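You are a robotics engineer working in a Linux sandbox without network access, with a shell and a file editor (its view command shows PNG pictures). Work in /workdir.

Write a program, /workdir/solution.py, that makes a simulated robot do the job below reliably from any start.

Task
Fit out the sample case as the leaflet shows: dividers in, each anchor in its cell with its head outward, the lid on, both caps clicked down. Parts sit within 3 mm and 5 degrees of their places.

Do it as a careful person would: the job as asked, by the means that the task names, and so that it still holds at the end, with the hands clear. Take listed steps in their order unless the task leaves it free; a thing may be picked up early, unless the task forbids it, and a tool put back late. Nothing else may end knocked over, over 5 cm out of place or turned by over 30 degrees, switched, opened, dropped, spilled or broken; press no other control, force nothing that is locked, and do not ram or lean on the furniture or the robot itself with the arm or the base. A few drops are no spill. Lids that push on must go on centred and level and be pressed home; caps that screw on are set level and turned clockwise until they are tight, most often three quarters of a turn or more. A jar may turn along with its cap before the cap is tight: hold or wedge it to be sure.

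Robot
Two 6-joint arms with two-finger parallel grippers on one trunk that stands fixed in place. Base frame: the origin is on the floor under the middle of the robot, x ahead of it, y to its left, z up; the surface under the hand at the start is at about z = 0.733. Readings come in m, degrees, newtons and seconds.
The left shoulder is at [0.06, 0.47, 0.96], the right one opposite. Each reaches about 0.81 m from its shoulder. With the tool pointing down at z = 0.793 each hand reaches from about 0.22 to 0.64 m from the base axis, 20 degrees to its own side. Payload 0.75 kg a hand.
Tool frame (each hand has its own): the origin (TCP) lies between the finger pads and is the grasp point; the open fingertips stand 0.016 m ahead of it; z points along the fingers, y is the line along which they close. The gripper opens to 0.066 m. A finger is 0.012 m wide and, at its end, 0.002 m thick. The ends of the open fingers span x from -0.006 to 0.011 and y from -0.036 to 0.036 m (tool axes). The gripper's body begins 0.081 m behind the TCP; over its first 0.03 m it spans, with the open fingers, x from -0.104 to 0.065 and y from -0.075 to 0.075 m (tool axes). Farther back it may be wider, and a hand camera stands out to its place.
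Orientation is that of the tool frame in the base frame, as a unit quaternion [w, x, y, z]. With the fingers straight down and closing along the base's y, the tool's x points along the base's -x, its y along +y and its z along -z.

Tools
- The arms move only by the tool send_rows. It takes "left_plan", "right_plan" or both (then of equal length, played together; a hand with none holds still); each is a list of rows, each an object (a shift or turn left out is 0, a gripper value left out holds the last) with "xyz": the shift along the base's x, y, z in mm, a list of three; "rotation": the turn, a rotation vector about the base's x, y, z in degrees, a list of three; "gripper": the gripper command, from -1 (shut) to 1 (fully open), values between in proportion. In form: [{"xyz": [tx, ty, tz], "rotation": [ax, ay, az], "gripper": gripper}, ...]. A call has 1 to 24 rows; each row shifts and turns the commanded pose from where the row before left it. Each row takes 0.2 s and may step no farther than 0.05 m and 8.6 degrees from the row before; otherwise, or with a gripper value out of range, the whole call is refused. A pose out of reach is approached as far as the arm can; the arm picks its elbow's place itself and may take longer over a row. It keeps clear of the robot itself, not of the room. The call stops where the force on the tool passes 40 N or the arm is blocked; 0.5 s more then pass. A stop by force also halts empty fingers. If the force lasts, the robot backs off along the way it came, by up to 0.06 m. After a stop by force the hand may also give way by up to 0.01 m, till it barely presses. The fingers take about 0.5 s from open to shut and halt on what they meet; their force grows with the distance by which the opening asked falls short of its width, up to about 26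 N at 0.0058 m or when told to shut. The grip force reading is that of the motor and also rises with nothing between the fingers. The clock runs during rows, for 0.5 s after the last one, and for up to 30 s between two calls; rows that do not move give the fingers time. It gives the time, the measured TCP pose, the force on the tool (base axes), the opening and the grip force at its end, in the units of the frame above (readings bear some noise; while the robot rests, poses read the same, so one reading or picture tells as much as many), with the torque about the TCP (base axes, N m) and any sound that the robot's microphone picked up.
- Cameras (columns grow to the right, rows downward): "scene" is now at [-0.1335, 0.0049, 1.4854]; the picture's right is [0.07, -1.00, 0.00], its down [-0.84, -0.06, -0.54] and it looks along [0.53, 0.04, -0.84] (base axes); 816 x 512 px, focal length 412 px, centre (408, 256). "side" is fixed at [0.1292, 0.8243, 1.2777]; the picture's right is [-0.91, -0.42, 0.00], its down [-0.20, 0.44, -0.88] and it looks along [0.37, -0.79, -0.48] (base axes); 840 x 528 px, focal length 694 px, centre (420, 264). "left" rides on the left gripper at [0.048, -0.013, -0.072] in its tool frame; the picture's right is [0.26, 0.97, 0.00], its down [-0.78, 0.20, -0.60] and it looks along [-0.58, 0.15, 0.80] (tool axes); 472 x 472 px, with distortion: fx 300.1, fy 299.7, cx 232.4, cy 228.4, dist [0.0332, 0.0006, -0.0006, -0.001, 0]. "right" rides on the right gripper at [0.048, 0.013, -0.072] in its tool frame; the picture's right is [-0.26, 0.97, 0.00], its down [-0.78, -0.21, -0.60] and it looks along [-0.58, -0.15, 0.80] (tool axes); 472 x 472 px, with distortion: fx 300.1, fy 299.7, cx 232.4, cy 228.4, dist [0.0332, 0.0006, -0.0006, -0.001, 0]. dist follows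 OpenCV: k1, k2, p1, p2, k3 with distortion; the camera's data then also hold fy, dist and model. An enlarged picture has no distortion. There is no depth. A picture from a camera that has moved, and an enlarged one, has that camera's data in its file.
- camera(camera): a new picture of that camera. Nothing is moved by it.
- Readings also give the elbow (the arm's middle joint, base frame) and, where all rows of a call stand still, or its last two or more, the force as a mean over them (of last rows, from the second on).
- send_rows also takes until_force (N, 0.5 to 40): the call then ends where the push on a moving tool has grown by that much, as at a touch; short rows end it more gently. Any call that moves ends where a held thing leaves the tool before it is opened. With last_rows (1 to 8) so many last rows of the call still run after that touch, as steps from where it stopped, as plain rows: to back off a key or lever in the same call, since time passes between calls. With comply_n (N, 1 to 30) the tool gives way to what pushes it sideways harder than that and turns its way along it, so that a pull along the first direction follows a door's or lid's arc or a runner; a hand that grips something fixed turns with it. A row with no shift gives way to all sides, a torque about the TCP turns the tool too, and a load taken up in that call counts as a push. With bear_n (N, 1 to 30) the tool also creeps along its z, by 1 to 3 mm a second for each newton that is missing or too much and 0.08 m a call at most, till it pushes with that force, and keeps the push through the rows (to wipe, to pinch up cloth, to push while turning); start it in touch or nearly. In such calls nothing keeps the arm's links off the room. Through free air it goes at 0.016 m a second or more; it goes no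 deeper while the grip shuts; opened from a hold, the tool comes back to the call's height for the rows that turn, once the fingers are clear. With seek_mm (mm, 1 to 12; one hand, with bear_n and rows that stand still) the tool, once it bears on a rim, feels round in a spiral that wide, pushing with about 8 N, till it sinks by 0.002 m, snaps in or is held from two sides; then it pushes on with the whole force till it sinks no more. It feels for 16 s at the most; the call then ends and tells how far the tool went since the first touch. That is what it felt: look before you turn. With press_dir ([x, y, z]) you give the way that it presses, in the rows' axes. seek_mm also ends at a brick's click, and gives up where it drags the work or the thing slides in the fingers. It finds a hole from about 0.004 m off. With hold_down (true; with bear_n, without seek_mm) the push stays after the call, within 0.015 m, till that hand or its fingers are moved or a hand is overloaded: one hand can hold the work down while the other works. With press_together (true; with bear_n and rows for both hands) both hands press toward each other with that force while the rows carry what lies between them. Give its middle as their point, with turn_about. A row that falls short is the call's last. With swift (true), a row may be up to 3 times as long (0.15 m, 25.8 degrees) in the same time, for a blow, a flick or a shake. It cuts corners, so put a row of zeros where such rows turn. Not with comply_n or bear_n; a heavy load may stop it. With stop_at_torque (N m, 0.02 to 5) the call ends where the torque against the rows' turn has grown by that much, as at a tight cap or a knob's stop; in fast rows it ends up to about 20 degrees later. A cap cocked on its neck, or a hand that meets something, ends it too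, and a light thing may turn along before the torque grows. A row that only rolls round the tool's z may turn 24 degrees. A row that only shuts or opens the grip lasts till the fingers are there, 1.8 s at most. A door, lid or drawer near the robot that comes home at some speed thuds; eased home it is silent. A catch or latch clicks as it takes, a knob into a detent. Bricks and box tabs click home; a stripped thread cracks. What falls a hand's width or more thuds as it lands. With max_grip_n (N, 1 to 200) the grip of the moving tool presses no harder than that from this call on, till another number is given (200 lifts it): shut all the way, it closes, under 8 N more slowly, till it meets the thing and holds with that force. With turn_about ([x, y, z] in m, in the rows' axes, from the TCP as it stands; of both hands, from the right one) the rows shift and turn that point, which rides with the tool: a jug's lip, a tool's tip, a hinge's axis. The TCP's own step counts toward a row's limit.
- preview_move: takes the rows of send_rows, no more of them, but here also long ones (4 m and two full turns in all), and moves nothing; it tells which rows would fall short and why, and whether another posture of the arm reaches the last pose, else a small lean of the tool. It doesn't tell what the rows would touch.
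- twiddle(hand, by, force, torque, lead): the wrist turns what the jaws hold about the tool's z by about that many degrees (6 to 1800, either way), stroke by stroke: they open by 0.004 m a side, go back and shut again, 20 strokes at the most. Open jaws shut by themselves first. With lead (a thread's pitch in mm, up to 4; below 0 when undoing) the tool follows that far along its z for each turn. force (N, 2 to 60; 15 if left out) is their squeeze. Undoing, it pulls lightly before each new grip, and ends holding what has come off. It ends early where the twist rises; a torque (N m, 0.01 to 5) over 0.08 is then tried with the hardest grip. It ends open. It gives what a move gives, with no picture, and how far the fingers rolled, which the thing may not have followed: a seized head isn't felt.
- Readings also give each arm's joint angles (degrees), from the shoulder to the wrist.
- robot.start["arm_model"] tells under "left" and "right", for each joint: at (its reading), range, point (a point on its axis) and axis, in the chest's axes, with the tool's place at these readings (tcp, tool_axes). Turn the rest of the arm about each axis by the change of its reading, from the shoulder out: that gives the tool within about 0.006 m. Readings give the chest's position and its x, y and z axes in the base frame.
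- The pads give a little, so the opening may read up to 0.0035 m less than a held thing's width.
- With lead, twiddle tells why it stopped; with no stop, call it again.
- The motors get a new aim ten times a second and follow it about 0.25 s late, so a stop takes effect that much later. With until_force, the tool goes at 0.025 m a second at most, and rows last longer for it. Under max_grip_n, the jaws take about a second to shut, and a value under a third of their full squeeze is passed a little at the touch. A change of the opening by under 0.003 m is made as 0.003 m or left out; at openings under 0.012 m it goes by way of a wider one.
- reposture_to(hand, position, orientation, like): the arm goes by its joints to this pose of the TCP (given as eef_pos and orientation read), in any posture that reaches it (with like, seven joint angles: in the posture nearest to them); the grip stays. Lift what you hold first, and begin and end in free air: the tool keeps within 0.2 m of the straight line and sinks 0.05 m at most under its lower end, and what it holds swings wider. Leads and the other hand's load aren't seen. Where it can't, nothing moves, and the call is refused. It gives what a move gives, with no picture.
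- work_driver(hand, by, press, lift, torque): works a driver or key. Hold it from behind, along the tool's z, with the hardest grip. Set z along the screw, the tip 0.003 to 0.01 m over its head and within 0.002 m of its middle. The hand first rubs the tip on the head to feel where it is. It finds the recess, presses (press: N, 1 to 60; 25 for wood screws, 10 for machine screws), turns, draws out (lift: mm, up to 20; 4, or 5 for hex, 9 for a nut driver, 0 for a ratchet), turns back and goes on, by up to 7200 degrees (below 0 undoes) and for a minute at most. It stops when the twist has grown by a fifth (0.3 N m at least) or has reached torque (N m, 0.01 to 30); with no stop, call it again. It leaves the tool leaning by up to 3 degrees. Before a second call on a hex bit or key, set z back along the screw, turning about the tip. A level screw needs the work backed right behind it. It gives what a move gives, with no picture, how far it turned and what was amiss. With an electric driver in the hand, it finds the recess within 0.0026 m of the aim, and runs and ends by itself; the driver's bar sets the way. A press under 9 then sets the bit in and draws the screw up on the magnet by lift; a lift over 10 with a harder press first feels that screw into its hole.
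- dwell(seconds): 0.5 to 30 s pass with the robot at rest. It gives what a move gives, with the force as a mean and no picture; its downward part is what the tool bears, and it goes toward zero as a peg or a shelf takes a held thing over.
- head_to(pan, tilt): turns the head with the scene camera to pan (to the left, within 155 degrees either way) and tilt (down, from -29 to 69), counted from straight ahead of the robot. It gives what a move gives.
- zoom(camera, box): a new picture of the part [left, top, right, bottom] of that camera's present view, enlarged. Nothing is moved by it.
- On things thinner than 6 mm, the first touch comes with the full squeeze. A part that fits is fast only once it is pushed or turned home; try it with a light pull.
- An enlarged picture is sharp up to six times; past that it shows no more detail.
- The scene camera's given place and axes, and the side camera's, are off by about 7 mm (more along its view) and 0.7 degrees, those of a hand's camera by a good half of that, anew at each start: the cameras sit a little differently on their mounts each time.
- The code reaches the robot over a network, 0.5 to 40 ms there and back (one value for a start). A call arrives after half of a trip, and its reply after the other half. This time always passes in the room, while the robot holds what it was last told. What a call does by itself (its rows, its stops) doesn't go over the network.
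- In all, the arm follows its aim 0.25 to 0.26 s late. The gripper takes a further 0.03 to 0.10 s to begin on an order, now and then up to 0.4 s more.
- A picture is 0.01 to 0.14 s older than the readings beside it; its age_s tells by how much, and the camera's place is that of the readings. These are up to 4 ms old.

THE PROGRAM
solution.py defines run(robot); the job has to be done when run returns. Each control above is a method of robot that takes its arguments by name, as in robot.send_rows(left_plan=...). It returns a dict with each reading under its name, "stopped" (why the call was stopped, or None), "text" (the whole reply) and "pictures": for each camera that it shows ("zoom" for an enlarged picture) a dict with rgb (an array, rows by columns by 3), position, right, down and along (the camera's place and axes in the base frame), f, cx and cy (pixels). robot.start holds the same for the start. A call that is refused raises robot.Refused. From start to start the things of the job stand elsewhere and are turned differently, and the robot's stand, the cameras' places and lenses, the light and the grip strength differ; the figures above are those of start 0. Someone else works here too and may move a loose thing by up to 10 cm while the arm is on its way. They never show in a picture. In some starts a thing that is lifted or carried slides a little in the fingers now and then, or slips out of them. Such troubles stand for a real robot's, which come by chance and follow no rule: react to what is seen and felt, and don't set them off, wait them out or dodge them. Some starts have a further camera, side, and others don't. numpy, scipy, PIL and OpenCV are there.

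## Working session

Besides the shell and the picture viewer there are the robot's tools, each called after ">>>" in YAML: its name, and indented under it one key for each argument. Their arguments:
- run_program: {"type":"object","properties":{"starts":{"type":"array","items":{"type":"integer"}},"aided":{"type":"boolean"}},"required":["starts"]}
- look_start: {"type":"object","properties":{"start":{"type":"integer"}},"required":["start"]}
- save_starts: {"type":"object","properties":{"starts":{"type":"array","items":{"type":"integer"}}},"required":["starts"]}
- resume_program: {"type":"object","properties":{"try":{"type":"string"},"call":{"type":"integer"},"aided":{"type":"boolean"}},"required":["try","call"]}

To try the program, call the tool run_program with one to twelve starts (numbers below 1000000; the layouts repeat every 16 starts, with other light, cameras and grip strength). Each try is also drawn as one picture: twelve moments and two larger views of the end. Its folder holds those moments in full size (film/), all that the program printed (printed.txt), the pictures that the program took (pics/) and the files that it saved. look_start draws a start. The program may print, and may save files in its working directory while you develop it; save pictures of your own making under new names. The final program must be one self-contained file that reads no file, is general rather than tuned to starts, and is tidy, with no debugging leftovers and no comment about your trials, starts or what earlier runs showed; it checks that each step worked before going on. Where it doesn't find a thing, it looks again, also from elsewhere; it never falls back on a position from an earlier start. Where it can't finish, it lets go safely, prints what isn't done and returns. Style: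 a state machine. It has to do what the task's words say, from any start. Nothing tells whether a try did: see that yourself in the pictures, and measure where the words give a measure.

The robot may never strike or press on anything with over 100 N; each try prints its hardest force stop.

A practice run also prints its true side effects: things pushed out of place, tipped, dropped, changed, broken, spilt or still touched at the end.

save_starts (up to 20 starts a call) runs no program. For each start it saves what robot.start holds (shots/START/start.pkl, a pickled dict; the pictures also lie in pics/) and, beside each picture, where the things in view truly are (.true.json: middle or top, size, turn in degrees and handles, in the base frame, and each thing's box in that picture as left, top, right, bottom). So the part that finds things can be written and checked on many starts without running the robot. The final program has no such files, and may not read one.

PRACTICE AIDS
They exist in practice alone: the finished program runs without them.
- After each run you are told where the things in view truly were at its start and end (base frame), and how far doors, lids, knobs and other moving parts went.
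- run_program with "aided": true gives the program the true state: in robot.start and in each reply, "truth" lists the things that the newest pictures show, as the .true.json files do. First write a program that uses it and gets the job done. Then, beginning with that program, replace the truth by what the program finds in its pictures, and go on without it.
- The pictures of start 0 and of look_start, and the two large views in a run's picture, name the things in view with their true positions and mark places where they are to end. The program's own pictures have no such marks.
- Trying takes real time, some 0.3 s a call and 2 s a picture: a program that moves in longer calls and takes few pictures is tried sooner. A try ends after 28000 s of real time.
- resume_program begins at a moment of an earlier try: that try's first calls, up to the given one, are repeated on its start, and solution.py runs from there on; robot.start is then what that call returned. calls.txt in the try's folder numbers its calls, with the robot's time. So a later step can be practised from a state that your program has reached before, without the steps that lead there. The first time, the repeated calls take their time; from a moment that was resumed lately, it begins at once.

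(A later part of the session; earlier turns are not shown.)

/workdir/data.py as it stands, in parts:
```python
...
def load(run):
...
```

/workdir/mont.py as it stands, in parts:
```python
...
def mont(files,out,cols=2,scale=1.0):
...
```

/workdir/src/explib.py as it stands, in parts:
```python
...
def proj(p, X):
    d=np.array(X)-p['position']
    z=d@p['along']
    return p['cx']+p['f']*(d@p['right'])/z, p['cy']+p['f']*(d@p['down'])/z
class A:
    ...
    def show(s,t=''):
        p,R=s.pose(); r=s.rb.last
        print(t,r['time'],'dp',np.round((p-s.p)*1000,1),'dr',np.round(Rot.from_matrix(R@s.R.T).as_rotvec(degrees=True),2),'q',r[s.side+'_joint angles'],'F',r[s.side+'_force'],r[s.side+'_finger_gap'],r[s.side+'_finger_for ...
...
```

View /workdir/tmp/a.png

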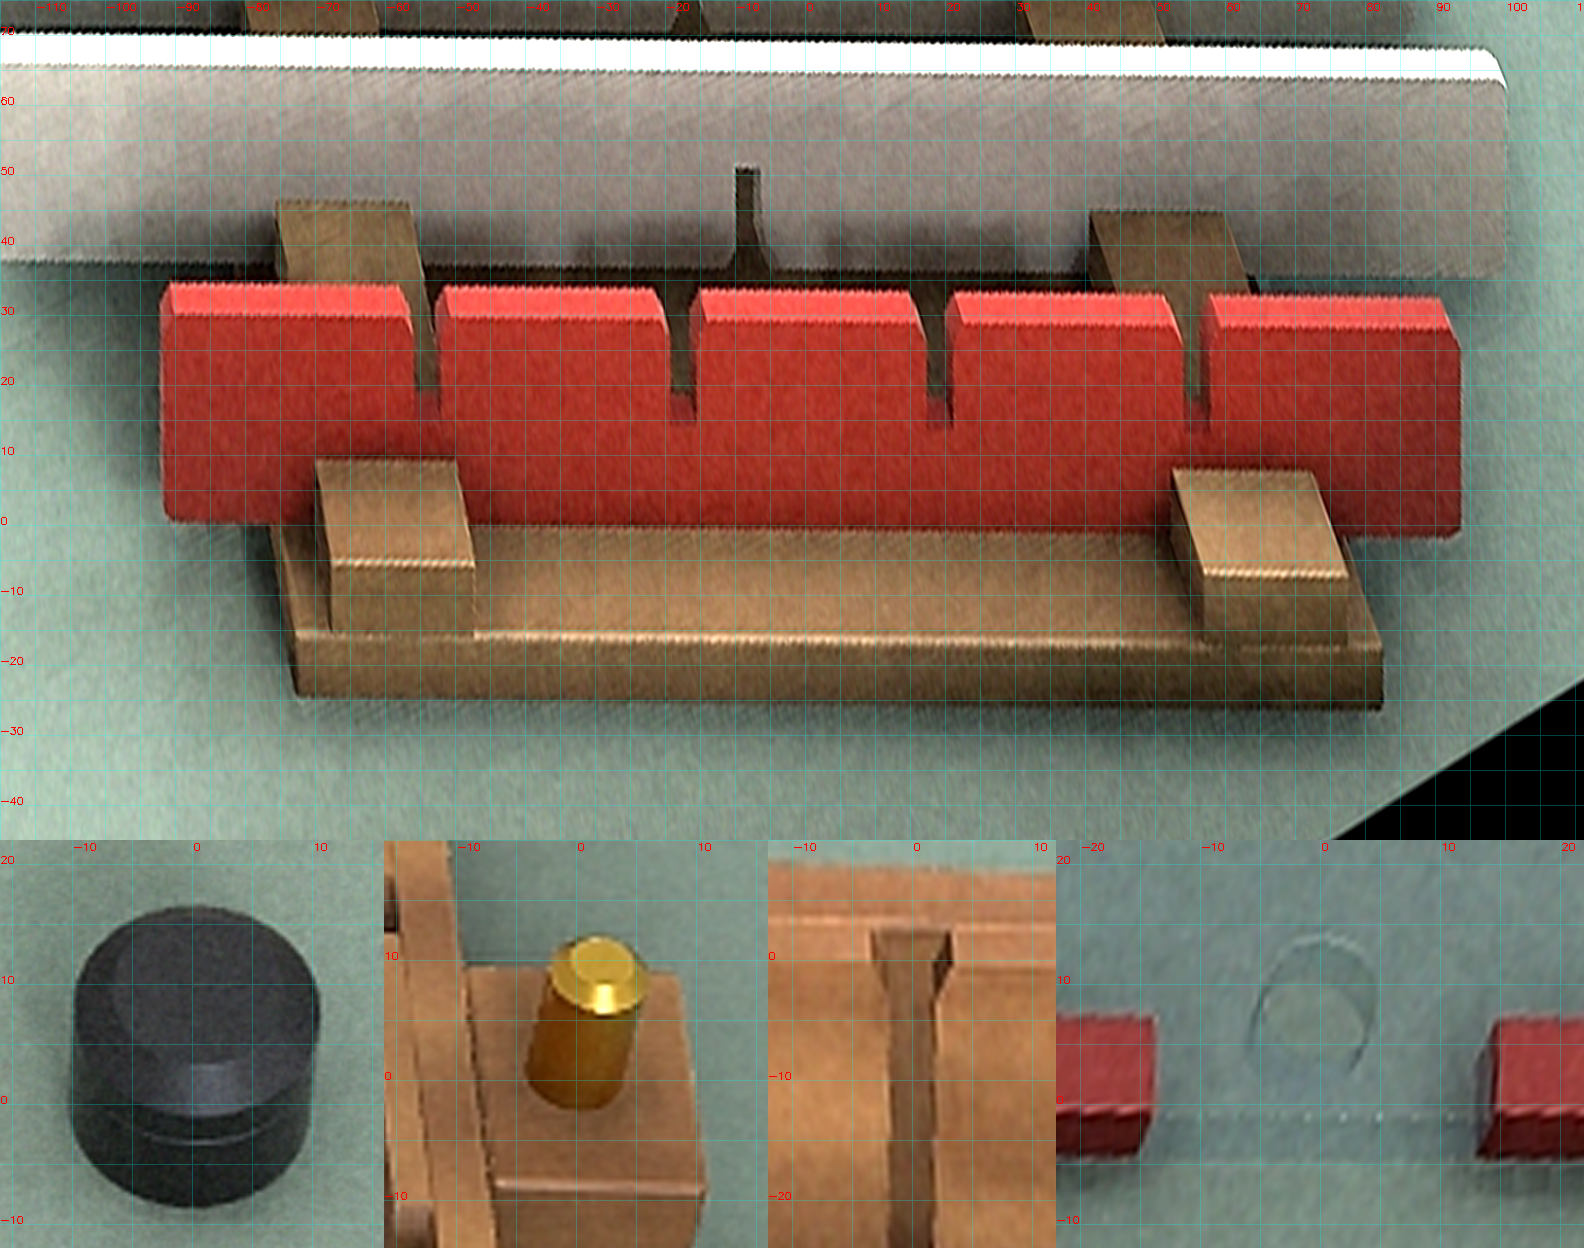

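```bash
cd /workdir; mv src/explib.py explib.py
cat > src/10_head.py <<'EOF'
"""Fits out the anchor sample case: dividers, anchors, lid and caps.

Every part has a small solid model. Its outline is fitted to the camera pictures, which gives the poses of
the parts and of the hands in one table-level frame. The soft arms are steered by those poses.
Lengths are in mm; angles are in radians unless a name or docstring says degrees.
"""
import itertools

import cv2
import numpy as np
from scipy.optimize import linear_sum_assignment
from scipy.spatial import ConvexHull
from scipy.spatial.transform import Rotation

# ---------------------------------------------------------------------------------------------- poses

DEG = np.pi / 180
UP = np.array([0.0, 0.0, 1.0])


def pose_of(position=(0, 0, 0), axes=None):
    pose = np.eye(4)
    pose[:3, 3] = position
    if axes is not None:
        pose[:3, :3] = axes
    return pose


def shift(x=0.0, y=0.0, z=0.0):
    return pose_of((x, y, z))


def rotation(vector):
    return cv2.Rodrigues(np.array(vector, float))[0]


def turn(x=0.0, y=0.0, z=0.0):
    return pose_of(axes=rotation((x, y, z)))


def rotvec(axes):
    return Rotation.from_matrix(axes[:3, :3]).as_rotvec()


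def inverse(pose):
    return pose_of(-pose[:3, :3].T @ pose[:3, 3], pose[:3, :3].T)


def apply(pose, points):
    return np.asarray(points, float) @ pose[:3, :3].T + pose[:3, 3]


def difference(goal, pose):
    """The shift and the turn, both in the outer axes, that take pose to goal."""
    return np.r_[goal[:3, 3] - pose[:3, 3], rotvec(goal[:3, :3] @ pose[:3, :3].T)]


def moved(pose, step):
    """The counterpart of difference: moved(pose, difference(goal, pose)) is goal."""
    return pose_of(pose[:3, 3] + step[:3], rotation(step[3:]) @ pose[:3, :3])


def raised(pose, height):
    return shift(z=height) @ pose


def yaw_of(pose):
    return np.arctan2(pose[1, 0], pose[0, 0])


def wrap(angle):
    return (angle + np.pi) % (2 * np.pi) - np.pi


def norm(vector):
    return float(np.linalg.norm(vector))


def unit(vector):
    return np.asarray(vector, float) / max(norm(vector), 1e-12)


def spread(x=0.0, y=0.0, z=0.0, rx=0.0, ry=0.0, rz=0.0):
    """Standard deviations or tolerances of a pose, given in mm and degrees."""
    return np.array([x, y, z, rx * DEG, ry * DEG, rz * DEG])


class Frame:
    """A pose that is counted from a parent frame, or from the table if it has none."""

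    def __init__(self, pose=None, parent=None):
        self.pose = np.eye(4) if pose is None else pose
        self.parent = parent

    def world(self):
        return self.pose if self.parent is None else self.parent.world() @ self.pose

    def place(self, world, parent=None):
        self.parent = parent
        self.pose = world if parent is None else inverse(parent.world()) @ world

    def lineage(self):
        return [self] + ([] if self.parent is None else self.parent.lineage())


EOF
cat > src/20_models.py <<'EOF'
# --------------------------------------------------------------------------------------------- models

TABLE, WOOD, FELT, RED, WHITE, BLACK, GOLD, SILVER, BRASS, RACK, UNKNOWN = range(11)

CASE_X, CASE_Y, WALL = 117.5, 96.5, 8.0
FLOOR, RIM = 6.0, 36.0
PIN_X, PIN_TOP = 126.5, 50.0
CROSS_HALF, LONG_HALF, DIVIDER_HEIGHT = 91.0, 112.0, 29.0
GROOVES = (-54.0, -18.0, 18.0, 54.0)
RACK_PITCH, RACK_FLOOR = 26.0, 9.0
LID_X, LID_Y, LID_FRAME, LID_HEIGHT, LID_PANE = 135.5, 96.5, 7.0, 5.0, 4.0
HANDLE_X, HANDLE_Y, HANDLE_TOP = 5.0, 30.0, 24.0
CAP_RADIUS, CAP_HEIGHT = 10.0, 18.0
SLEEVE_RADIUS, WASHER_RADIUS = 7.0, 12.0
FINGERTIP = 16.0

# The leaflet's plan, seen from the labelled side: x to the right, y to the back.
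CELL_X = {GOLD: -55.5, SILVER: 55.5}
CELL_Y = {"eye": 72.0, "hook": 36.0, "dome": 0.0, "stud": -36.0, "countersunk": -72.0}
METAL_NAME = {GOLD: "gold", SILVER: "silver"}
WASHER_AT = {"eye": 11.5, "hook": 11.5, "dome": 27.0, "stud": 31.0, "countersunk": 47.0}


class Shape:
    """A union of convex pieces, each given as (colour, corner points)."""

    def __init__(self, pieces):
        points, planes, edges, first_plane, middles = [], [], [], [], []
        for number, (_, corners) in enumerate(pieces):
            hull = ConvexHull(corners)
            _, first, face = np.unique(hull.equations.round(4) + 0.0, axis=0, return_index=True,
                                       return_inverse=True)
            face = face.ravel() + len(planes)
            for here, corner in itertools.product(range(len(face)), range(3)):
                there = hull.neighbors[here, corner]
                if here < there and face[here] != face[there]:
                    ends = np.delete(hull.simplices[here], corner) + len(points)
                    edges.append([*ends, face[here], face[there], number])
            first_plane.append(len(planes))
            planes.extend(hull.equations[first])
            points.extend(corners)
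            middles.append(np.mean(corners, axis=0))
        self.points, self.planes, self.edges = np.array(points, float), np.array(planes), np.array(edges)
        self.first_plane, self.middles = np.array(first_plane), np.array(middles)
        self.colours = np.array([colour for colour, _ in pieces])
        self.pieces = [np.array(corners, float) for _, corners in pieces]
        self.low, self.high = self.points.min(axis=0), self.points.max(axis=0)

    def hit(self, origin, rays):
        """How far along each ray the shape is met (inf if it isn't), and the colour there."""
        depth, colour = np.full(len(rays), np.inf), np.zeros(len(rays), int)
        rays = np.where(np.abs(rays) < 1e-9, 1e-9, rays)
        a, b = (self.low - origin) / rays, (self.high - origin) / rays
        near = np.flatnonzero(np.minimum(a, b).max(axis=1) <= np.maximum(a, b).min(axis=1))
        if len(near):
            rate = (rays[near] @ self.planes[:, :3].T + 1e-12).astype(np.float32)
            reach = -(self.planes[:, :3] @ origin + self.planes[:, 3]).astype(np.float32) / rate
            enter = np.maximum.reduceat(np.where(rate < 0, reach, -np.inf), self.first_plane, axis=1)
            leave = np.minimum.reduceat(np.where(rate > 0, reach, np.inf), self.first_plane, axis=1)
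            enter[(enter > leave) | (enter < 1.0)] = np.inf
            depth[near], colour[near] = enter.min(axis=1), self.colours[enter.argmin(axis=1)]
        return depth, colour


class Body(Frame):
    """A thing with a shape."""

    def __init__(self, name, shape, pose=None, parent=None):
        super().__init__(pose, parent)
        self.name, self.shape = name, shape


def box(xs, ys, zs):
    return np.array(list(itertools.product(xs, ys, zs)), float)


def lathe(profile, axis, sides=20):
    """A solid of revolution about x (axis 0) or z (axis 2), from (height, radius) pairs."""
    angles = np.arange(sides) * 2 * np.pi / sides
    grow = 2 / (1 + np.cos(np.pi / sides)) if sides > 6 else 1.0
    rings = [[h, grow * r * np.cos(a), grow * r * np.sin(a)] for h, r in profile for a in angles]
    return np.roll(rings, axis, axis=1)


def plate(outline):
    return np.array([[x, y, z] for x, z in outline for y in (-1.5, 1.5)], float)


def case_shape():
    inner_x, inner_y, heights = CASE_X - WALL, CASE_Y - WALL, (FLOOR, RIM)
    pieces = [(WOOD, box((-CASE_X, CASE_X), (-CASE_Y, CASE_Y), (0, FLOOR - 0.1))),
              (FELT, box((-inner_x - 3, inner_x + 3), (-inner_y - 3, inner_y + 3), (1, FLOOR)))]
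    stops = (-inner_y - 5,) + GROOVES + (inner_y + 5,)
    for s in (-1, 1):
        pieces += [(WOOD, box((-CASE_X, CASE_X), (s * (inner_y + 3), s * CASE_Y), heights)),
                   (WOOD, box((s * (inner_x + 3), s * CASE_X), (-CASE_Y, CASE_Y), heights)),
                   (WOOD, box((s * CASE_X, s * (PIN_X + 9)), (-12, 12), (0, RIM))),
                   (BRASS, lathe([(RIM, 4), (PIN_TOP - 1.5, 4), (PIN_TOP, 2.5)], 2) + [s * PIN_X, 0, 0])]
        pieces += [(WOOD, box((t * 1.9, t * inner_x), (s * inner_y, s * (inner_y + 3)), heights))
                   for t in (-1, 1)]
        pieces += [(WOOD, box((s * inner_x, s * (inner_x + 3)), (a + 1.9, b - 1.9), heights))
                   for a, b in zip(stops, stops[1:])]
    return Shape(pieces)


def divider_shape(colour, half, slots, slots_up):
    """A divider along x, with the middle of its lower edge at the origin."""
    top, middle = DIVIDER_HEIGHT, DIVIDER_HEIGHT / 2
    outlines = [[(-half, middle), (-half, 1.5), (1.5 - half, 0), (half - 1.5, 0), (half, 1.5), (half, middle)]]
    stops = (-half - 1.9,) + slots + (half + 1.9,)
    for a, b in zip(stops, stops[1:]):
        a, b = a + 1.9, b - 1.9
        outlines.append([(a, middle), (a, top - 2.5), (a + 1.5, top), (b - 1.5, top), (b, top - 2.5), (b, middle)])
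    return Shape([(colour, plate([(x, z if slots_up else top - z) for x, z in outline])) for outline in outlines])


def rack_shape():
    """The rack's slots run along x; the cross divider's slot lies at its -y end."""
    pieces = [(RACK, box((-75, 75), (-64, 64), (0, RACK_FLOOR)))]
    stops = [-66] + [RACK_PITCH * i for i in range(-2, 3)] + [66]
    for x, (a, b) in itertools.product((-60, 60), zip(stops, stops[1:])):
        pieces.append((RACK, box((x - 10, x + 10), (a + 2, b - 2), (RACK_FLOOR, RACK_FLOOR + 9))))
    return Shape(pieces)


def lid_shape():
    pieces = [(BLACK, box((-HANDLE_X, HANDLE_X), (-HANDLE_Y, HANDLE_Y), (LID_PANE, HANDLE_TOP)))]
    for s in (-1, 1):
        pieces.append((RED, box((-LID_X, LID_X), (s * (LID_Y - LID_FRAME), s * LID_Y), (0, LID_HEIGHT))))
        pieces += [(RED, box((s * (LID_X - LID_FRAME), s * LID_X), (t * 14, t * LID_Y), (0, LID_HEIGHT)))
                   for t in (-1, 1)]
    return Shape(pieces)


def cap_shape():
    return Shape([(BLACK, lathe([(0, CAP_RADIUS), (CAP_HEIGHT - 2.5, CAP_RADIUS), (CAP_HEIGHT, 7)], 2, 32))])


def anchor_shape(metal, head):
    """An anchor along x, with its middle at the origin and its head toward +x."""
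    at, tail = WASHER_AT[head], -49.5 if head in ("eye", "hook") else -49.0
    solids = [lathe([(tail, SLEEVE_RADIUS), (tail + 12, 5.5)], 0),
              lathe([(tail + 12, SLEEVE_RADIUS), (at, SLEEVE_RADIUS)], 0)]
    if head == "countersunk":
        solids.append(lathe([(at - 6, SLEEVE_RADIUS), (at, WASHER_RADIUS), (at + 2, WASHER_RADIUS)], 0))
    else:
        solids += [lathe([(at, WASHER_RADIUS), (at + 2.2, WASHER_RADIUS)], 0),
                   lathe([(at + 2.2, 9.0), (at + 10, 9.0)], 0, 12)]
    if head == "stud":
        solids.append(lathe([(41, 4.7), (47.5, 4.7), (49, 3.5)], 0, 12))
    elif head == "dome":
        solids.append(lathe([(37, 8), (41, 8), (44, 7.4), (46.6, 5.7), (48.4, 3.1), (49, 0.8)], 0, 12))
    elif head != "countersunk":
        solids.append(lathe([(21, 3.5), (25, 3.5)], 0, 8))
        section = lathe([(0, 3.5)], 0, 10) + [0, -10.5, 0]
        angles = np.linspace(-70, 170, 11) if head == "hook" else np.linspace(0, 360, 16)
        rings = [apply(shift(x=35.5) @ turn(z=(a + 90) * DEG), section) for a in angles]
        solids += [np.vstack(pair) for pair in zip(rings, rings[1:])]
    return Shape([(metal, solid) for solid in solids])


def lying_anchor(head):
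    """The pose of an anchor that rests on its tail and its washer, over the spot under its middle."""
    slope = (WASHER_RADIUS - SLEEVE_RADIUS) / (WASHER_AT[head] + 49)
    return shift(z=SLEEVE_RADIUS + 49 * slope) @ turn(y=-np.arctan(slope))


def finger_shape(side, colour, margin=0.0):
    """A finger in the tool's axes, with the inner edge of its tip at y = 0."""
    sections = [(-margin, 5.2, 0.0, 1.5), (52, 23.9, 5.0, 25.9)]
    if margin:
        sections += [(62, 31, 6.0, 29), (80, 31, 7.5, 29)]
    return Shape([(colour, np.vstack([box((-x - margin, x + margin), (side * (a - margin), side * (b + margin)),
                                          [FINGERTIP - h]) for h, x, a, b in sections]))])


def palm_shape():
    return Shape([(UNKNOWN, box((-22, 22), (-78, 78), (-95, -66))),
                  (UNKNOWN, box((-38, 38), (-30, 30), (-225, -90))),
                  (UNKNOWN, box((-118, -30), (-24, 24), (-132, -86)))])


EOF
cat > src/30_vision.py <<'EOF'
# --------------------------------------------------------------------------------------------- vision

# Per colour, counted from the table's green: mean log(red / green), log(blue / green) and log(brightness),
# their standard deviations, and the correlation of the first two.
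PALETTE = np.array([
    [0.00, 0.00, -0.10, 0.030, 0.030, 0.35, 0.0],
    [0.47, -0.30, -0.15, 0.070, 0.080, 0.45, -0.5],
    [0.06, 0.33, -0.70, 0.050, 0.070, 0.45, -0.4],
    [1.00, 0.03, -0.30, 0.200, 0.090, 0.45, -0.2],
    [0.15, 0.05, 0.10, 0.040, 0.050, 0.45, -0.3],
    [0.12, 0.12, -1.00, 0.050, 0.060, 0.40, 0.0],
    [0.28, -0.16, 0.00, 0.090, 0.090, 0.50, -0.4],
    [0.09, 0.13, 0.15, 0.050, 0.060, 0.45, 0.5],
    [0.40, -0.90, -0.10, 0.120, 0.350, 0.50, -0.3],
    [0.37, -0.20, -0.70, 0.090, 0.120, 0.55, -0.6],
])
TABLE_TINT = np.array([-0.125, -0.085])
EDGE_MARGIN = 3


def tints(rgb):
    """log(red / green), log(blue / green) and log(brightness)."""
    logs = np.log(rgb + 8.0)
    return np.stack([logs[..., 0] - logs[..., 1], logs[..., 2] - logs[..., 1],
                     np.log(rgb.mean(axis=-1) + 8.0)], axis=-1)


def unlikeness(tint, colour):
    """The squared distance of tints from a colour of the palette, in standard deviations."""
    model = PALETTE[colour].astype(np.float32)
    z, rho = (tint - model[..., :3]) / model[..., 3:6], model[..., 6]
    return (z[..., 0] ** 2 - 2 * rho * z[..., 0] * z[..., 1] + z[..., 1] ** 2) / (1 - rho ** 2) + z[..., 2] ** 2


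class Camera(Frame):
    """A camera's frame (x right, y down, z ahead) and the tint in which it sees the table."""

    def __init__(self, name, picture, pose, parent=None):
        super().__init__(pose, parent)
        self.name, self.f = name, picture["f"]
        self.centre = np.array([picture["cx"], picture["cy"]])
        self.size = np.array(picture["rgb"].shape[1::-1])
        self.table_tint = np.r_[TABLE_TINT, np.log(125.0)]

    def box_around(self, points):
        """The part of the camera's full view that holds the points, or None if they are out of view."""
        local = apply(inverse(self.world()), points)
        pixels = local[:, :2] / np.maximum(local[:, 2:], 10) * self.f + self.centre
        low, high = np.maximum(pixels.min(axis=0), 0), np.minimum(pixels.max(axis=0), self.size)
        if np.any(high <= low):
            return None
        half = self.size * np.max(np.r_[(high - low) / self.size, 1 / 6]) / 2
        middle = np.clip((low + high) / 2, half, self.size - half)
        return [int(round(v)) for v in np.r_[middle - half, middle + half]]


def given_pose(picture):
    """The camera's pose in the base frame, as the robot tells it."""
    axes = np.column_stack([picture["right"], picture["down"], picture["along"]])
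    return pose_of(np.array(picture["position"]) * 1000, Rotation.from_matrix(axes).as_matrix())


class View:
    """A picture without distortion, and the camera that took it."""

    def __init__(self, camera, picture):
        self.camera, self.f = camera, picture["f"]
        self.centre = np.array([picture["cx"], picture["cy"]]) - 0.5
        self.rgb = cv2.GaussianBlur(np.asarray(picture["rgb"], np.float32), (0, 0), 0.7)
        self.size = np.array(self.rgb.shape[1::-1])
        self.table_tint = camera.table_tint = self.find_table_tint(camera.table_tint)

    def find_table_tint(self, guess):
        tint = tints(cv2.resize(self.rgb, None, fx=0.125, fy=0.125, interpolation=cv2.INTER_AREA)).reshape(-1, 3)
        tint = tint[(tint[:, 0] + tint[:, 1] < -0.10) & (tint[:, 2] > np.log(45))]
        for radius in (0.10, 0.05, 0.03):
            near = np.linalg.norm(tint[:, :2] - guess[:2], axis=1) < radius
            if near.sum() > 60:
                guess = np.median(tint[near], axis=0)
        return guess

    def tints(self, rgb):
        return tints(rgb) - self.table_tint.astype(np.float32)

    def pixels(self, local):
        return local[..., :2] / np.maximum(local[..., 2:], 1e-3) * self.f + self.centre

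    def project(self, points):
        return self.pixels(apply(inverse(self.camera.world()), points))

    def rays(self, pixels):
        return np.column_stack([(pixels - self.centre) / self.f, np.ones(len(pixels))])

    def contains(self, pixels, margin=0):
        return np.all((pixels >= margin) & (pixels <= self.size - 1 - margin), axis=-1)

    def sample(self, pixels):
        pixels = pixels.astype(np.float32)
        return cv2.remap(self.rgb, pixels[..., 0], pixels[..., 1], cv2.INTER_LINEAR, borderMode=cv2.BORDER_REPLICATE)

    def cast(self, pixels, bodies):
        """The depth and the colour that the models predict at the pixels."""
        rays, eye = self.rays(pixels), self.camera.world()
        depth, colour = np.full(len(rays), np.inf), np.full(len(rays), TABLE)
        for body in bodies:
            local = inverse(body.world()) @ eye
            its_depth, its_colour = body.shape.hit(local[:3, 3], rays @ local[:3, :3].T)
            nearer = its_depth < depth
            depth[nearer], colour[nearer] = its_depth[nearer], its_colour[nearer]
        return depth, colour

    def silhouette(self, body, count):
        """Points spread along the silhouettes of a body's pieces (camera frame), and their outward normals."""
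        shape, local = body.shape, inverse(self.camera.world()) @ body.world()
        facing = shape.planes @ inverse(local)[:, 3] > 0
        edges = shape.edges[facing[shape.edges[:, 2]] != facing[shape.edges[:, 3]]]
        a, b = apply(local, shape.points[edges[:, 0]]), apply(local, shape.points[edges[:, 1]])
        across = np.cross(a, b)
        across *= -np.sign(np.sum(across * apply(local, shape.middles[edges[:, 4]]), axis=1))[:, None]
        low, high = (5 - self.centre) / self.f, (self.size - 6 - self.centre) / self.f
        walls = np.array([[1, 0, -low[0]], [0, 1, -low[1]], [-1, 0, high[0]], [0, -1, high[1]]])
        at_a, rate = a @ walls.T, (b - a) @ walls.T + 1e-12
        begin = np.maximum(np.where(rate > 0, -at_a / rate, 0).max(axis=1), 0)
        end = np.minimum(np.where(rate < 0, -at_a / rate, 1).min(axis=1), 1)
        seen = end > begin
        a, b, across = (a + (b - a) * begin[:, None])[seen], (a + (b - a) * end[:, None])[seen], across[seen]
        lengths = np.linalg.norm(self.pixels(b) - self.pixels(a), axis=1)
        spacing, ends = max(3.0, lengths.sum() / count), np.cumsum(lengths)
        marks = np.arange(spacing / 2, lengths.sum() - 1e-6, spacing)
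        edge = np.searchsorted(ends, marks)
        share = ((ends[edge] - marks) / lengths[edge])[:, None]
        weight_a, weight_b = share / a[edge, 2:], (1 - share) / b[edge, 2:]
        normals = across[edge, :2] / (np.linalg.norm(across[edge, :2], axis=1, keepdims=True) + 1e-12)
        return (a[edge] * weight_a + b[edge] * weight_b) / (weight_a + weight_b), normals


class Outline:
    """The places where a view should show a body's edge, and the matching edges that it shows near them."""

    def __init__(self, view, body, bodies, reach):
        self.view, self.body, self.reach = view, body, int(np.ceil(reach))
        local, normals = view.silhouette(body, 1600 if len(body.shape.pieces) > 20 else 450)
        pixels = view.pixels(local)
        probes = [pixels + normals * offset for offset in (-EDGE_MARGIN, 0.4, EDGE_MARGIN + 1)]
        depth, colour = (v.reshape(3, -1) for v in view.cast(np.vstack(probes), bodies))
        keep = ((depth[1] > local[:, 2] * (1 - 2 / view.f) - 0.5) & (colour[1] == colour[2])
                & (colour[0] != colour[2]) & np.isin(colour[0], body.shape.colours) & (colour[2] != UNKNOWN))
        self.points = apply(inverse(body.world()) @ view.camera.world(), local[keep])
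        self.pixels, self.normals = pixels[keep], normals[keep]
        self.inside, self.outside = colour[0, keep], colour[2, keep]
        self.count = int(keep.sum())
        self.offsets, self.quality = self.find_edges() if self.count else (None, None)
        self.misfit = np.full(self.count, np.inf)

    def find_edges(self):
        """Along each normal, the offsets of the three likeliest edges, and how likely they are."""
        margin, steps = EDGE_MARGIN, np.arange(-self.reach - EDGE_MARGIN, self.reach + EDGE_MARGIN + 1)
        line = self.pixels[:, None] + steps[None, :, None] * self.normals[:, None]
        along = (self.normals[:, ::-1] * [1, -1])[:, None]
        rgb = np.mean([self.view.sample(line + along * k) for k in (-1.5, 0, 1.5)], axis=0)
        tint = self.view.tints(rgb)
        as_inside, as_outside = unlikeness(tint, self.inside[:, None]), unlikeness(tint, self.outside[:, None])
        inward = 1 / (1 + ((as_inside + 3) / (as_outside + 3)) ** 2)
        match = ((inward / (1 + (as_inside / 30) ** 2))[:, :-2 * margin]
                 * ((1 - inward) / (1 + (as_outside / 30) ** 2))[:, 2 * margin:])
        change = rgb[:, 2:] - rgb[:, :-2]
        change = np.linalg.norm(change - 0.7 * change.mean(axis=2, keepdims=True), axis=2)
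        before, here, after = (change[:, margin - 1 + k:change.shape[1] - margin + 1 + k] for k in (-1, 0, 1))
        score = match * ((here >= before) & (here > after)) * here / (here + 6)
        best = np.argsort(-score, axis=1)[:, :3]
        fraction = (after - before) / (2 * np.maximum(2 * here - before - after, 1e-6))
        return best - self.reach + np.take_along_axis(fraction, best, 1), np.take_along_axis(score, best, 1)

    def common_shift(self):
        """The offsets along the normals under the one shift in the picture that suits the most edges."""
        width = max(1.5, self.reach / 7)
        steps = np.arange(-7, 8) * self.reach / 7
        shifts = np.array([s for s in itertools.product(steps, steps) if norm(s) <= self.reach + 0.1])
        offsets = shifts @ self.normals.T
        votes = (self.quality / (1 + ((self.offsets - offsets[..., None]) / width) ** 2)).max(axis=2).sum(axis=1)
        return offsets[np.argmax(votes * (1 - 0.15 * np.linalg.norm(shifts, axis=1) / self.reach))]

    def equations(self, frames, width, expected=0.0):
        """The misfits in pixels, their weights, and how they change with small motions of the frames."""
        view, eye = self.view, self.view.camera.world()
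        world = apply(self.body.world(), self.points)
        local = apply(inverse(eye), world)
        misfits = self.offsets - np.sum((view.pixels(local) - self.pixels) * self.normals, axis=1)[:, None]
        weights = self.quality * (self.quality > 0.08) / (1 + ((misfits.T - expected).T / width) ** 2) ** 2
        pick = np.arange(self.count), weights.argmax(axis=1)
        self.misfit = np.where(weights[pick] > 0, misfits[pick], np.inf)
        slope = np.column_stack([self.normals, -np.sum(self.normals * local[:, :2], axis=1) / local[:, 2]])
        slope = (slope * view.f / local[:, 2:]) @ eye[:3, :3].T
        rows = np.zeros((self.count, 6 * len(frames)))
        for i, frame in enumerate(frames):
            sign = (frame in self.body.lineage()) - (frame in view.camera.lineage())
            if sign:
                pose = frame.world()
                rows[:, 6 * i:6 * i + 3] = sign * slope @ pose[:3, :3]
                rows[:, 6 * i + 3:6 * i + 6] = sign * np.cross(world - pose[:3, 3], slope) @ pose[:3, :3]
        return misfits[pick], weights[pick], rows


class Fit:
    """Moves the free frames until the targets' outlines lie on the edges that the views show.

    free gives for each such frame how far it may be off, as standard deviations in its own axes.
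    bodies are all that may be in the pictures. reach is how far off an edge is sought, in mm at the target.
    """

    def __init__(self, views, targets, bodies, free, reach):
        self.frames = list(free)
        self.before = [frame.pose for frame in self.frames]
        self.stiffness = 1 / np.maximum(np.concatenate([free[frame] for frame in self.frames]), 1e-6) ** 2
        self.information = np.diag(self.stiffness)
        reaches = [reach]
        while reaches[-1] > 1.6:
            reaches.append(reaches[-1] / 3)
        for stage, distance in enumerate(reaches):
            outlines = (Outline(view, body, bodies, self.in_pixels(distance, view, body))
                        for view in views for body in targets)
            self.outlines = [outline for outline in outlines if outline.count >= 4]
            if stage == 0 and reach > 2:
                self.step(0.3, [outline.common_shift() for outline in self.outlines])
            for width in (0.4, 0.25, 0.15, 0.1):
                self.step(width)

    @staticmethod
    def in_pixels(distance, view, body):
        depth = norm(body.world()[:3, 3] - view.camera.world()[:3, 3])
        return np.clip(distance * view.f / max(depth, 90), 4, 70)

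    def step(self, width, expected=None):
        local = [difference(inverse(before) @ frame.pose, np.eye(4)) for frame, before in zip(self.frames, self.before)]
        matrix, vector = np.diag(self.stiffness), -self.stiffness * np.concatenate(local)
        for i, outline in enumerate(self.outlines):
            misfits, weights, rows = outline.equations(self.frames, max(1.2, width * outline.reach),
                                                       0.0 if expected is None else expected[i])
            matrix += rows.T @ (rows * weights[:, None])
            vector += rows.T @ (weights * misfits)
        self.information = matrix
        for frame, change in zip(self.frames, np.linalg.solve(matrix, vector).reshape(-1, 6)):
            frame.pose = frame.pose @ moved(np.eye(4), change)

    def misfits(self, body=None, camera=None):
        return np.concatenate([np.zeros(0)] + [o.misfit for o in self.outlines
                                               if body in (None, o.body) and camera in (None, o.view.camera)])

    def matches(self, body=None, camera=None):
        """How many points of the outline lie on an edge."""
        return int(np.sum(np.abs(self.misfits(body, camera)) < 1.5))

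    def share(self, body=None, camera=None):
        """The share of the outline that lies on an edge."""
        return self.matches(body, camera) / max(len(self.misfits(body, camera)), 10)

    def covariance(self, frame):
        at = 6 * self.frames.index(frame)
        return np.linalg.inv(self.information)[at:at + 6, at:at + 6]

    def undo(self):
        for frame, pose in zip(self.frames, self.before):
            frame.pose = pose


EOF
cat > build.sh <<'EOF'
#!/bin/bash
cd /workdir; cat src/[0-9]*.py > core.py
if [ "$1" = dev ]; then cat core.py dev.py $2 > solution.py; elif [ "$1" = final ]; then cp core.py solution.py; fi
EOF
chmod +x build.sh; ./build.sh
cat > viz.py <<'EOF'
import cv2, numpy as np
import core as C
def draw(fit,view,scale=1.0):
    im=np.uint8(np.clip(view.rgb[...,::-1]*1.2,0,255)).copy()
    if scale!=1: im=cv2.resize(im,None,fx=scale,fy=scale,interpolation=cv2.INTER_CUBIC)
    for o in fit.outlines:
        if o.view is not view: continue
        px=(view.project(C.apply(o.body.world(),o.points))+.5)*scale-.5
        for p,m in zip(px,o.misfit):
            cv2.circle(im,(int(p[0]*8),int(p[1]*8)),8,(0,255,0) if abs(m)<1.5 else (255,0,255),-1,cv2.LINE_AA,3)
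    return im
def tpose(t,z0):
    return C.shift(t['centre'][0]*1000,t['centre'][1]*1000,0)@C.turn(z=t['yaw']*C.DEG)
def truth_bodies(T):
    case=[t for t in T if 'case' in t['name']][0]; z0=case['foot_top_z'][0]*1000; B=[]
    for t in T:
        n=t['name']; P=tpose(t,z0)
        if 'case' in n: B.append(C.Body(n,C.case_shape(),P))
        elif 'red' in n:
            B.append(C.Body(n,C.divider_shape(C.RED,C.CROSS_HALF,C.GROOVES,True),C.raised(P,C.RACK_FLOOR))); B.append(C.Body('rack',C.rack_shape(),P@C.shift(y=52)))
        elif 'white' in n: B.append(C.Body(n,C.divider_shape(C.WHITE,C.LONG_HALF,(0.,),False),C.raised(P,C.RACK_FLOOR)))
        else:
            m,h,_=n.split(); B.append(C.Body(n,C.anchor_shape(C.GOLD if m=='gold' else C.SILVER,h),P@C.lying_anchor(h)))
    return B,z0
EOF
cat > tmp/t1.py <<'EOF'
import sys,time; sys.path.insert(0,'.')
from core import *; import data, viz; from mont import mont
np.set_printoptions(precision=2,suppress=True,linewidth=200)
ims=[]
for s in range(8):
    log,P=data.load(f'runs/007_start{s}'); B,z0=viz.truth_bodies(P[0]['truth'])
    full=data.pic(P[0]); cam=Camera('scene',full,raised(given_pose(full),-z0)); c0=cam.pose
    V={o['tag']+str(o['i'] if o['tag']=='tile' else ''):View(cam,data.pic(o)) for o in P if o['cam']=='scene' and o['tag'] not in('full','leaflet')}
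    t=time.time(); tiles=[v for k,v in V.items() if 'tile' in k]
    f=Fit(tiles,B,B,{cam:spread(7,7,12,1,1,1)},20); t1=time.time()-t
    free={b:spread(.4,.4,0,0,0,.4) for b in B}; free[cam]=spread(7,7,12,1,1,1); free[B[2]]=spread(3,3,0,0,0,2)
    f=Fit(list(V.values()),B,B,free,3)
    d=difference(cam.pose,c0); print(s,'%.1f %.1f'%(t1,time.time()-t),d[:3],d[3:]/DEG,np.array([f.share(b) for b in B]),cam.table_tint)
    if s==0: ims+=[viz.draw(f,V[k]) for k in ('case','rack','silver eye anchor','silver dome anchor')]
mont(ims,'tmp/a.png',2)
EOF
python3 tmp/t1.py
```

```text
0 0.8 2.1 [-1.82  2.47 -9.  ] [-0.18 -0.48  0.44] [0.96 0.98 0.95 0.73 0.98 0.98 0.99 1.   0.94 0.98 0.8  0.86 0.93 0.93 0.96 0.82 0.88] [-0.13 -0.08  4.88]
1 0.8 2.1 [-3.65 -0.98 11.94] [-0.2   0.77 -0.31] [0.95 0.96 0.96 0.91 0.99 1.   0.96 1.   0.91 0.98 0.82 0.87 0.98 0.94 0.98 0.84 0.85] [-0.1  -0.1   4.99]
2 0.7 2.1 [-2.52  7.28 -3.56] [-0.16  0.31  0.23] [0.97 0.96 0.93 0.88 0.98 0.98 0.76 0.97 0.91 0.97 0.88 0.92 0.96 0.92 0.96 0.81 0.87] [-0.09 -0.1   5.11]
3 0.7 2.0 [ 2.23 -3.87  6.12] [ 0.05  0.04 -0.01] [0.95 0.99 0.97 1.   1.   1.   1.   1.   0.96 0.98 0.86 0.91 0.92 0.97 0.94 0.79 0.87] [-0.15 -0.07  4.83]
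4 0.8 2.2 [-12.91  -0.76  -0.38] [-0.05 -0.8   0.22] [0.91 0.96 0.95 0.92 0.98 0.95 0.99 0.98 0.92 0.98 0.82 0.87 0.99 0.95 0.96 0.85 0.85] [-0.09 -0.12  4.9 ]
5 0.7 2.2 [-6.61 -0.8   1.84] [ 0.4  -0.36  0.21] [0.95 0.98 0.95 0.92 0.98 0.94 0.97 0.96 0.96 0.97 0.82 0.87 0.97 0.95 0.99 0.82 0.86] [-0.13 -0.07  4.86]
6 0.8 2.3 [ 4.64 -0.29 -0.55] [ 0.4   0.66 -0.01] [0.92 0.96 0.94 0.96 0.95 0.99 0.99 0.98 0.97 0.98 0.82 0.92 0.99 0.95 0.97 0.84 0.87] [-0.08 -0.15  4.78]
7 0.7 2.1 [ 0.21  0.21 -0.49] [-0.48 -0.07 -0.59] [0.96 0.98 0.96 0.97 0.94 0.95 0.99 1.   0.94 1.   0.83 0.88 0.99 0.92 0.97 0.82 0.87] [-0.06 -0.13  5.04]
```

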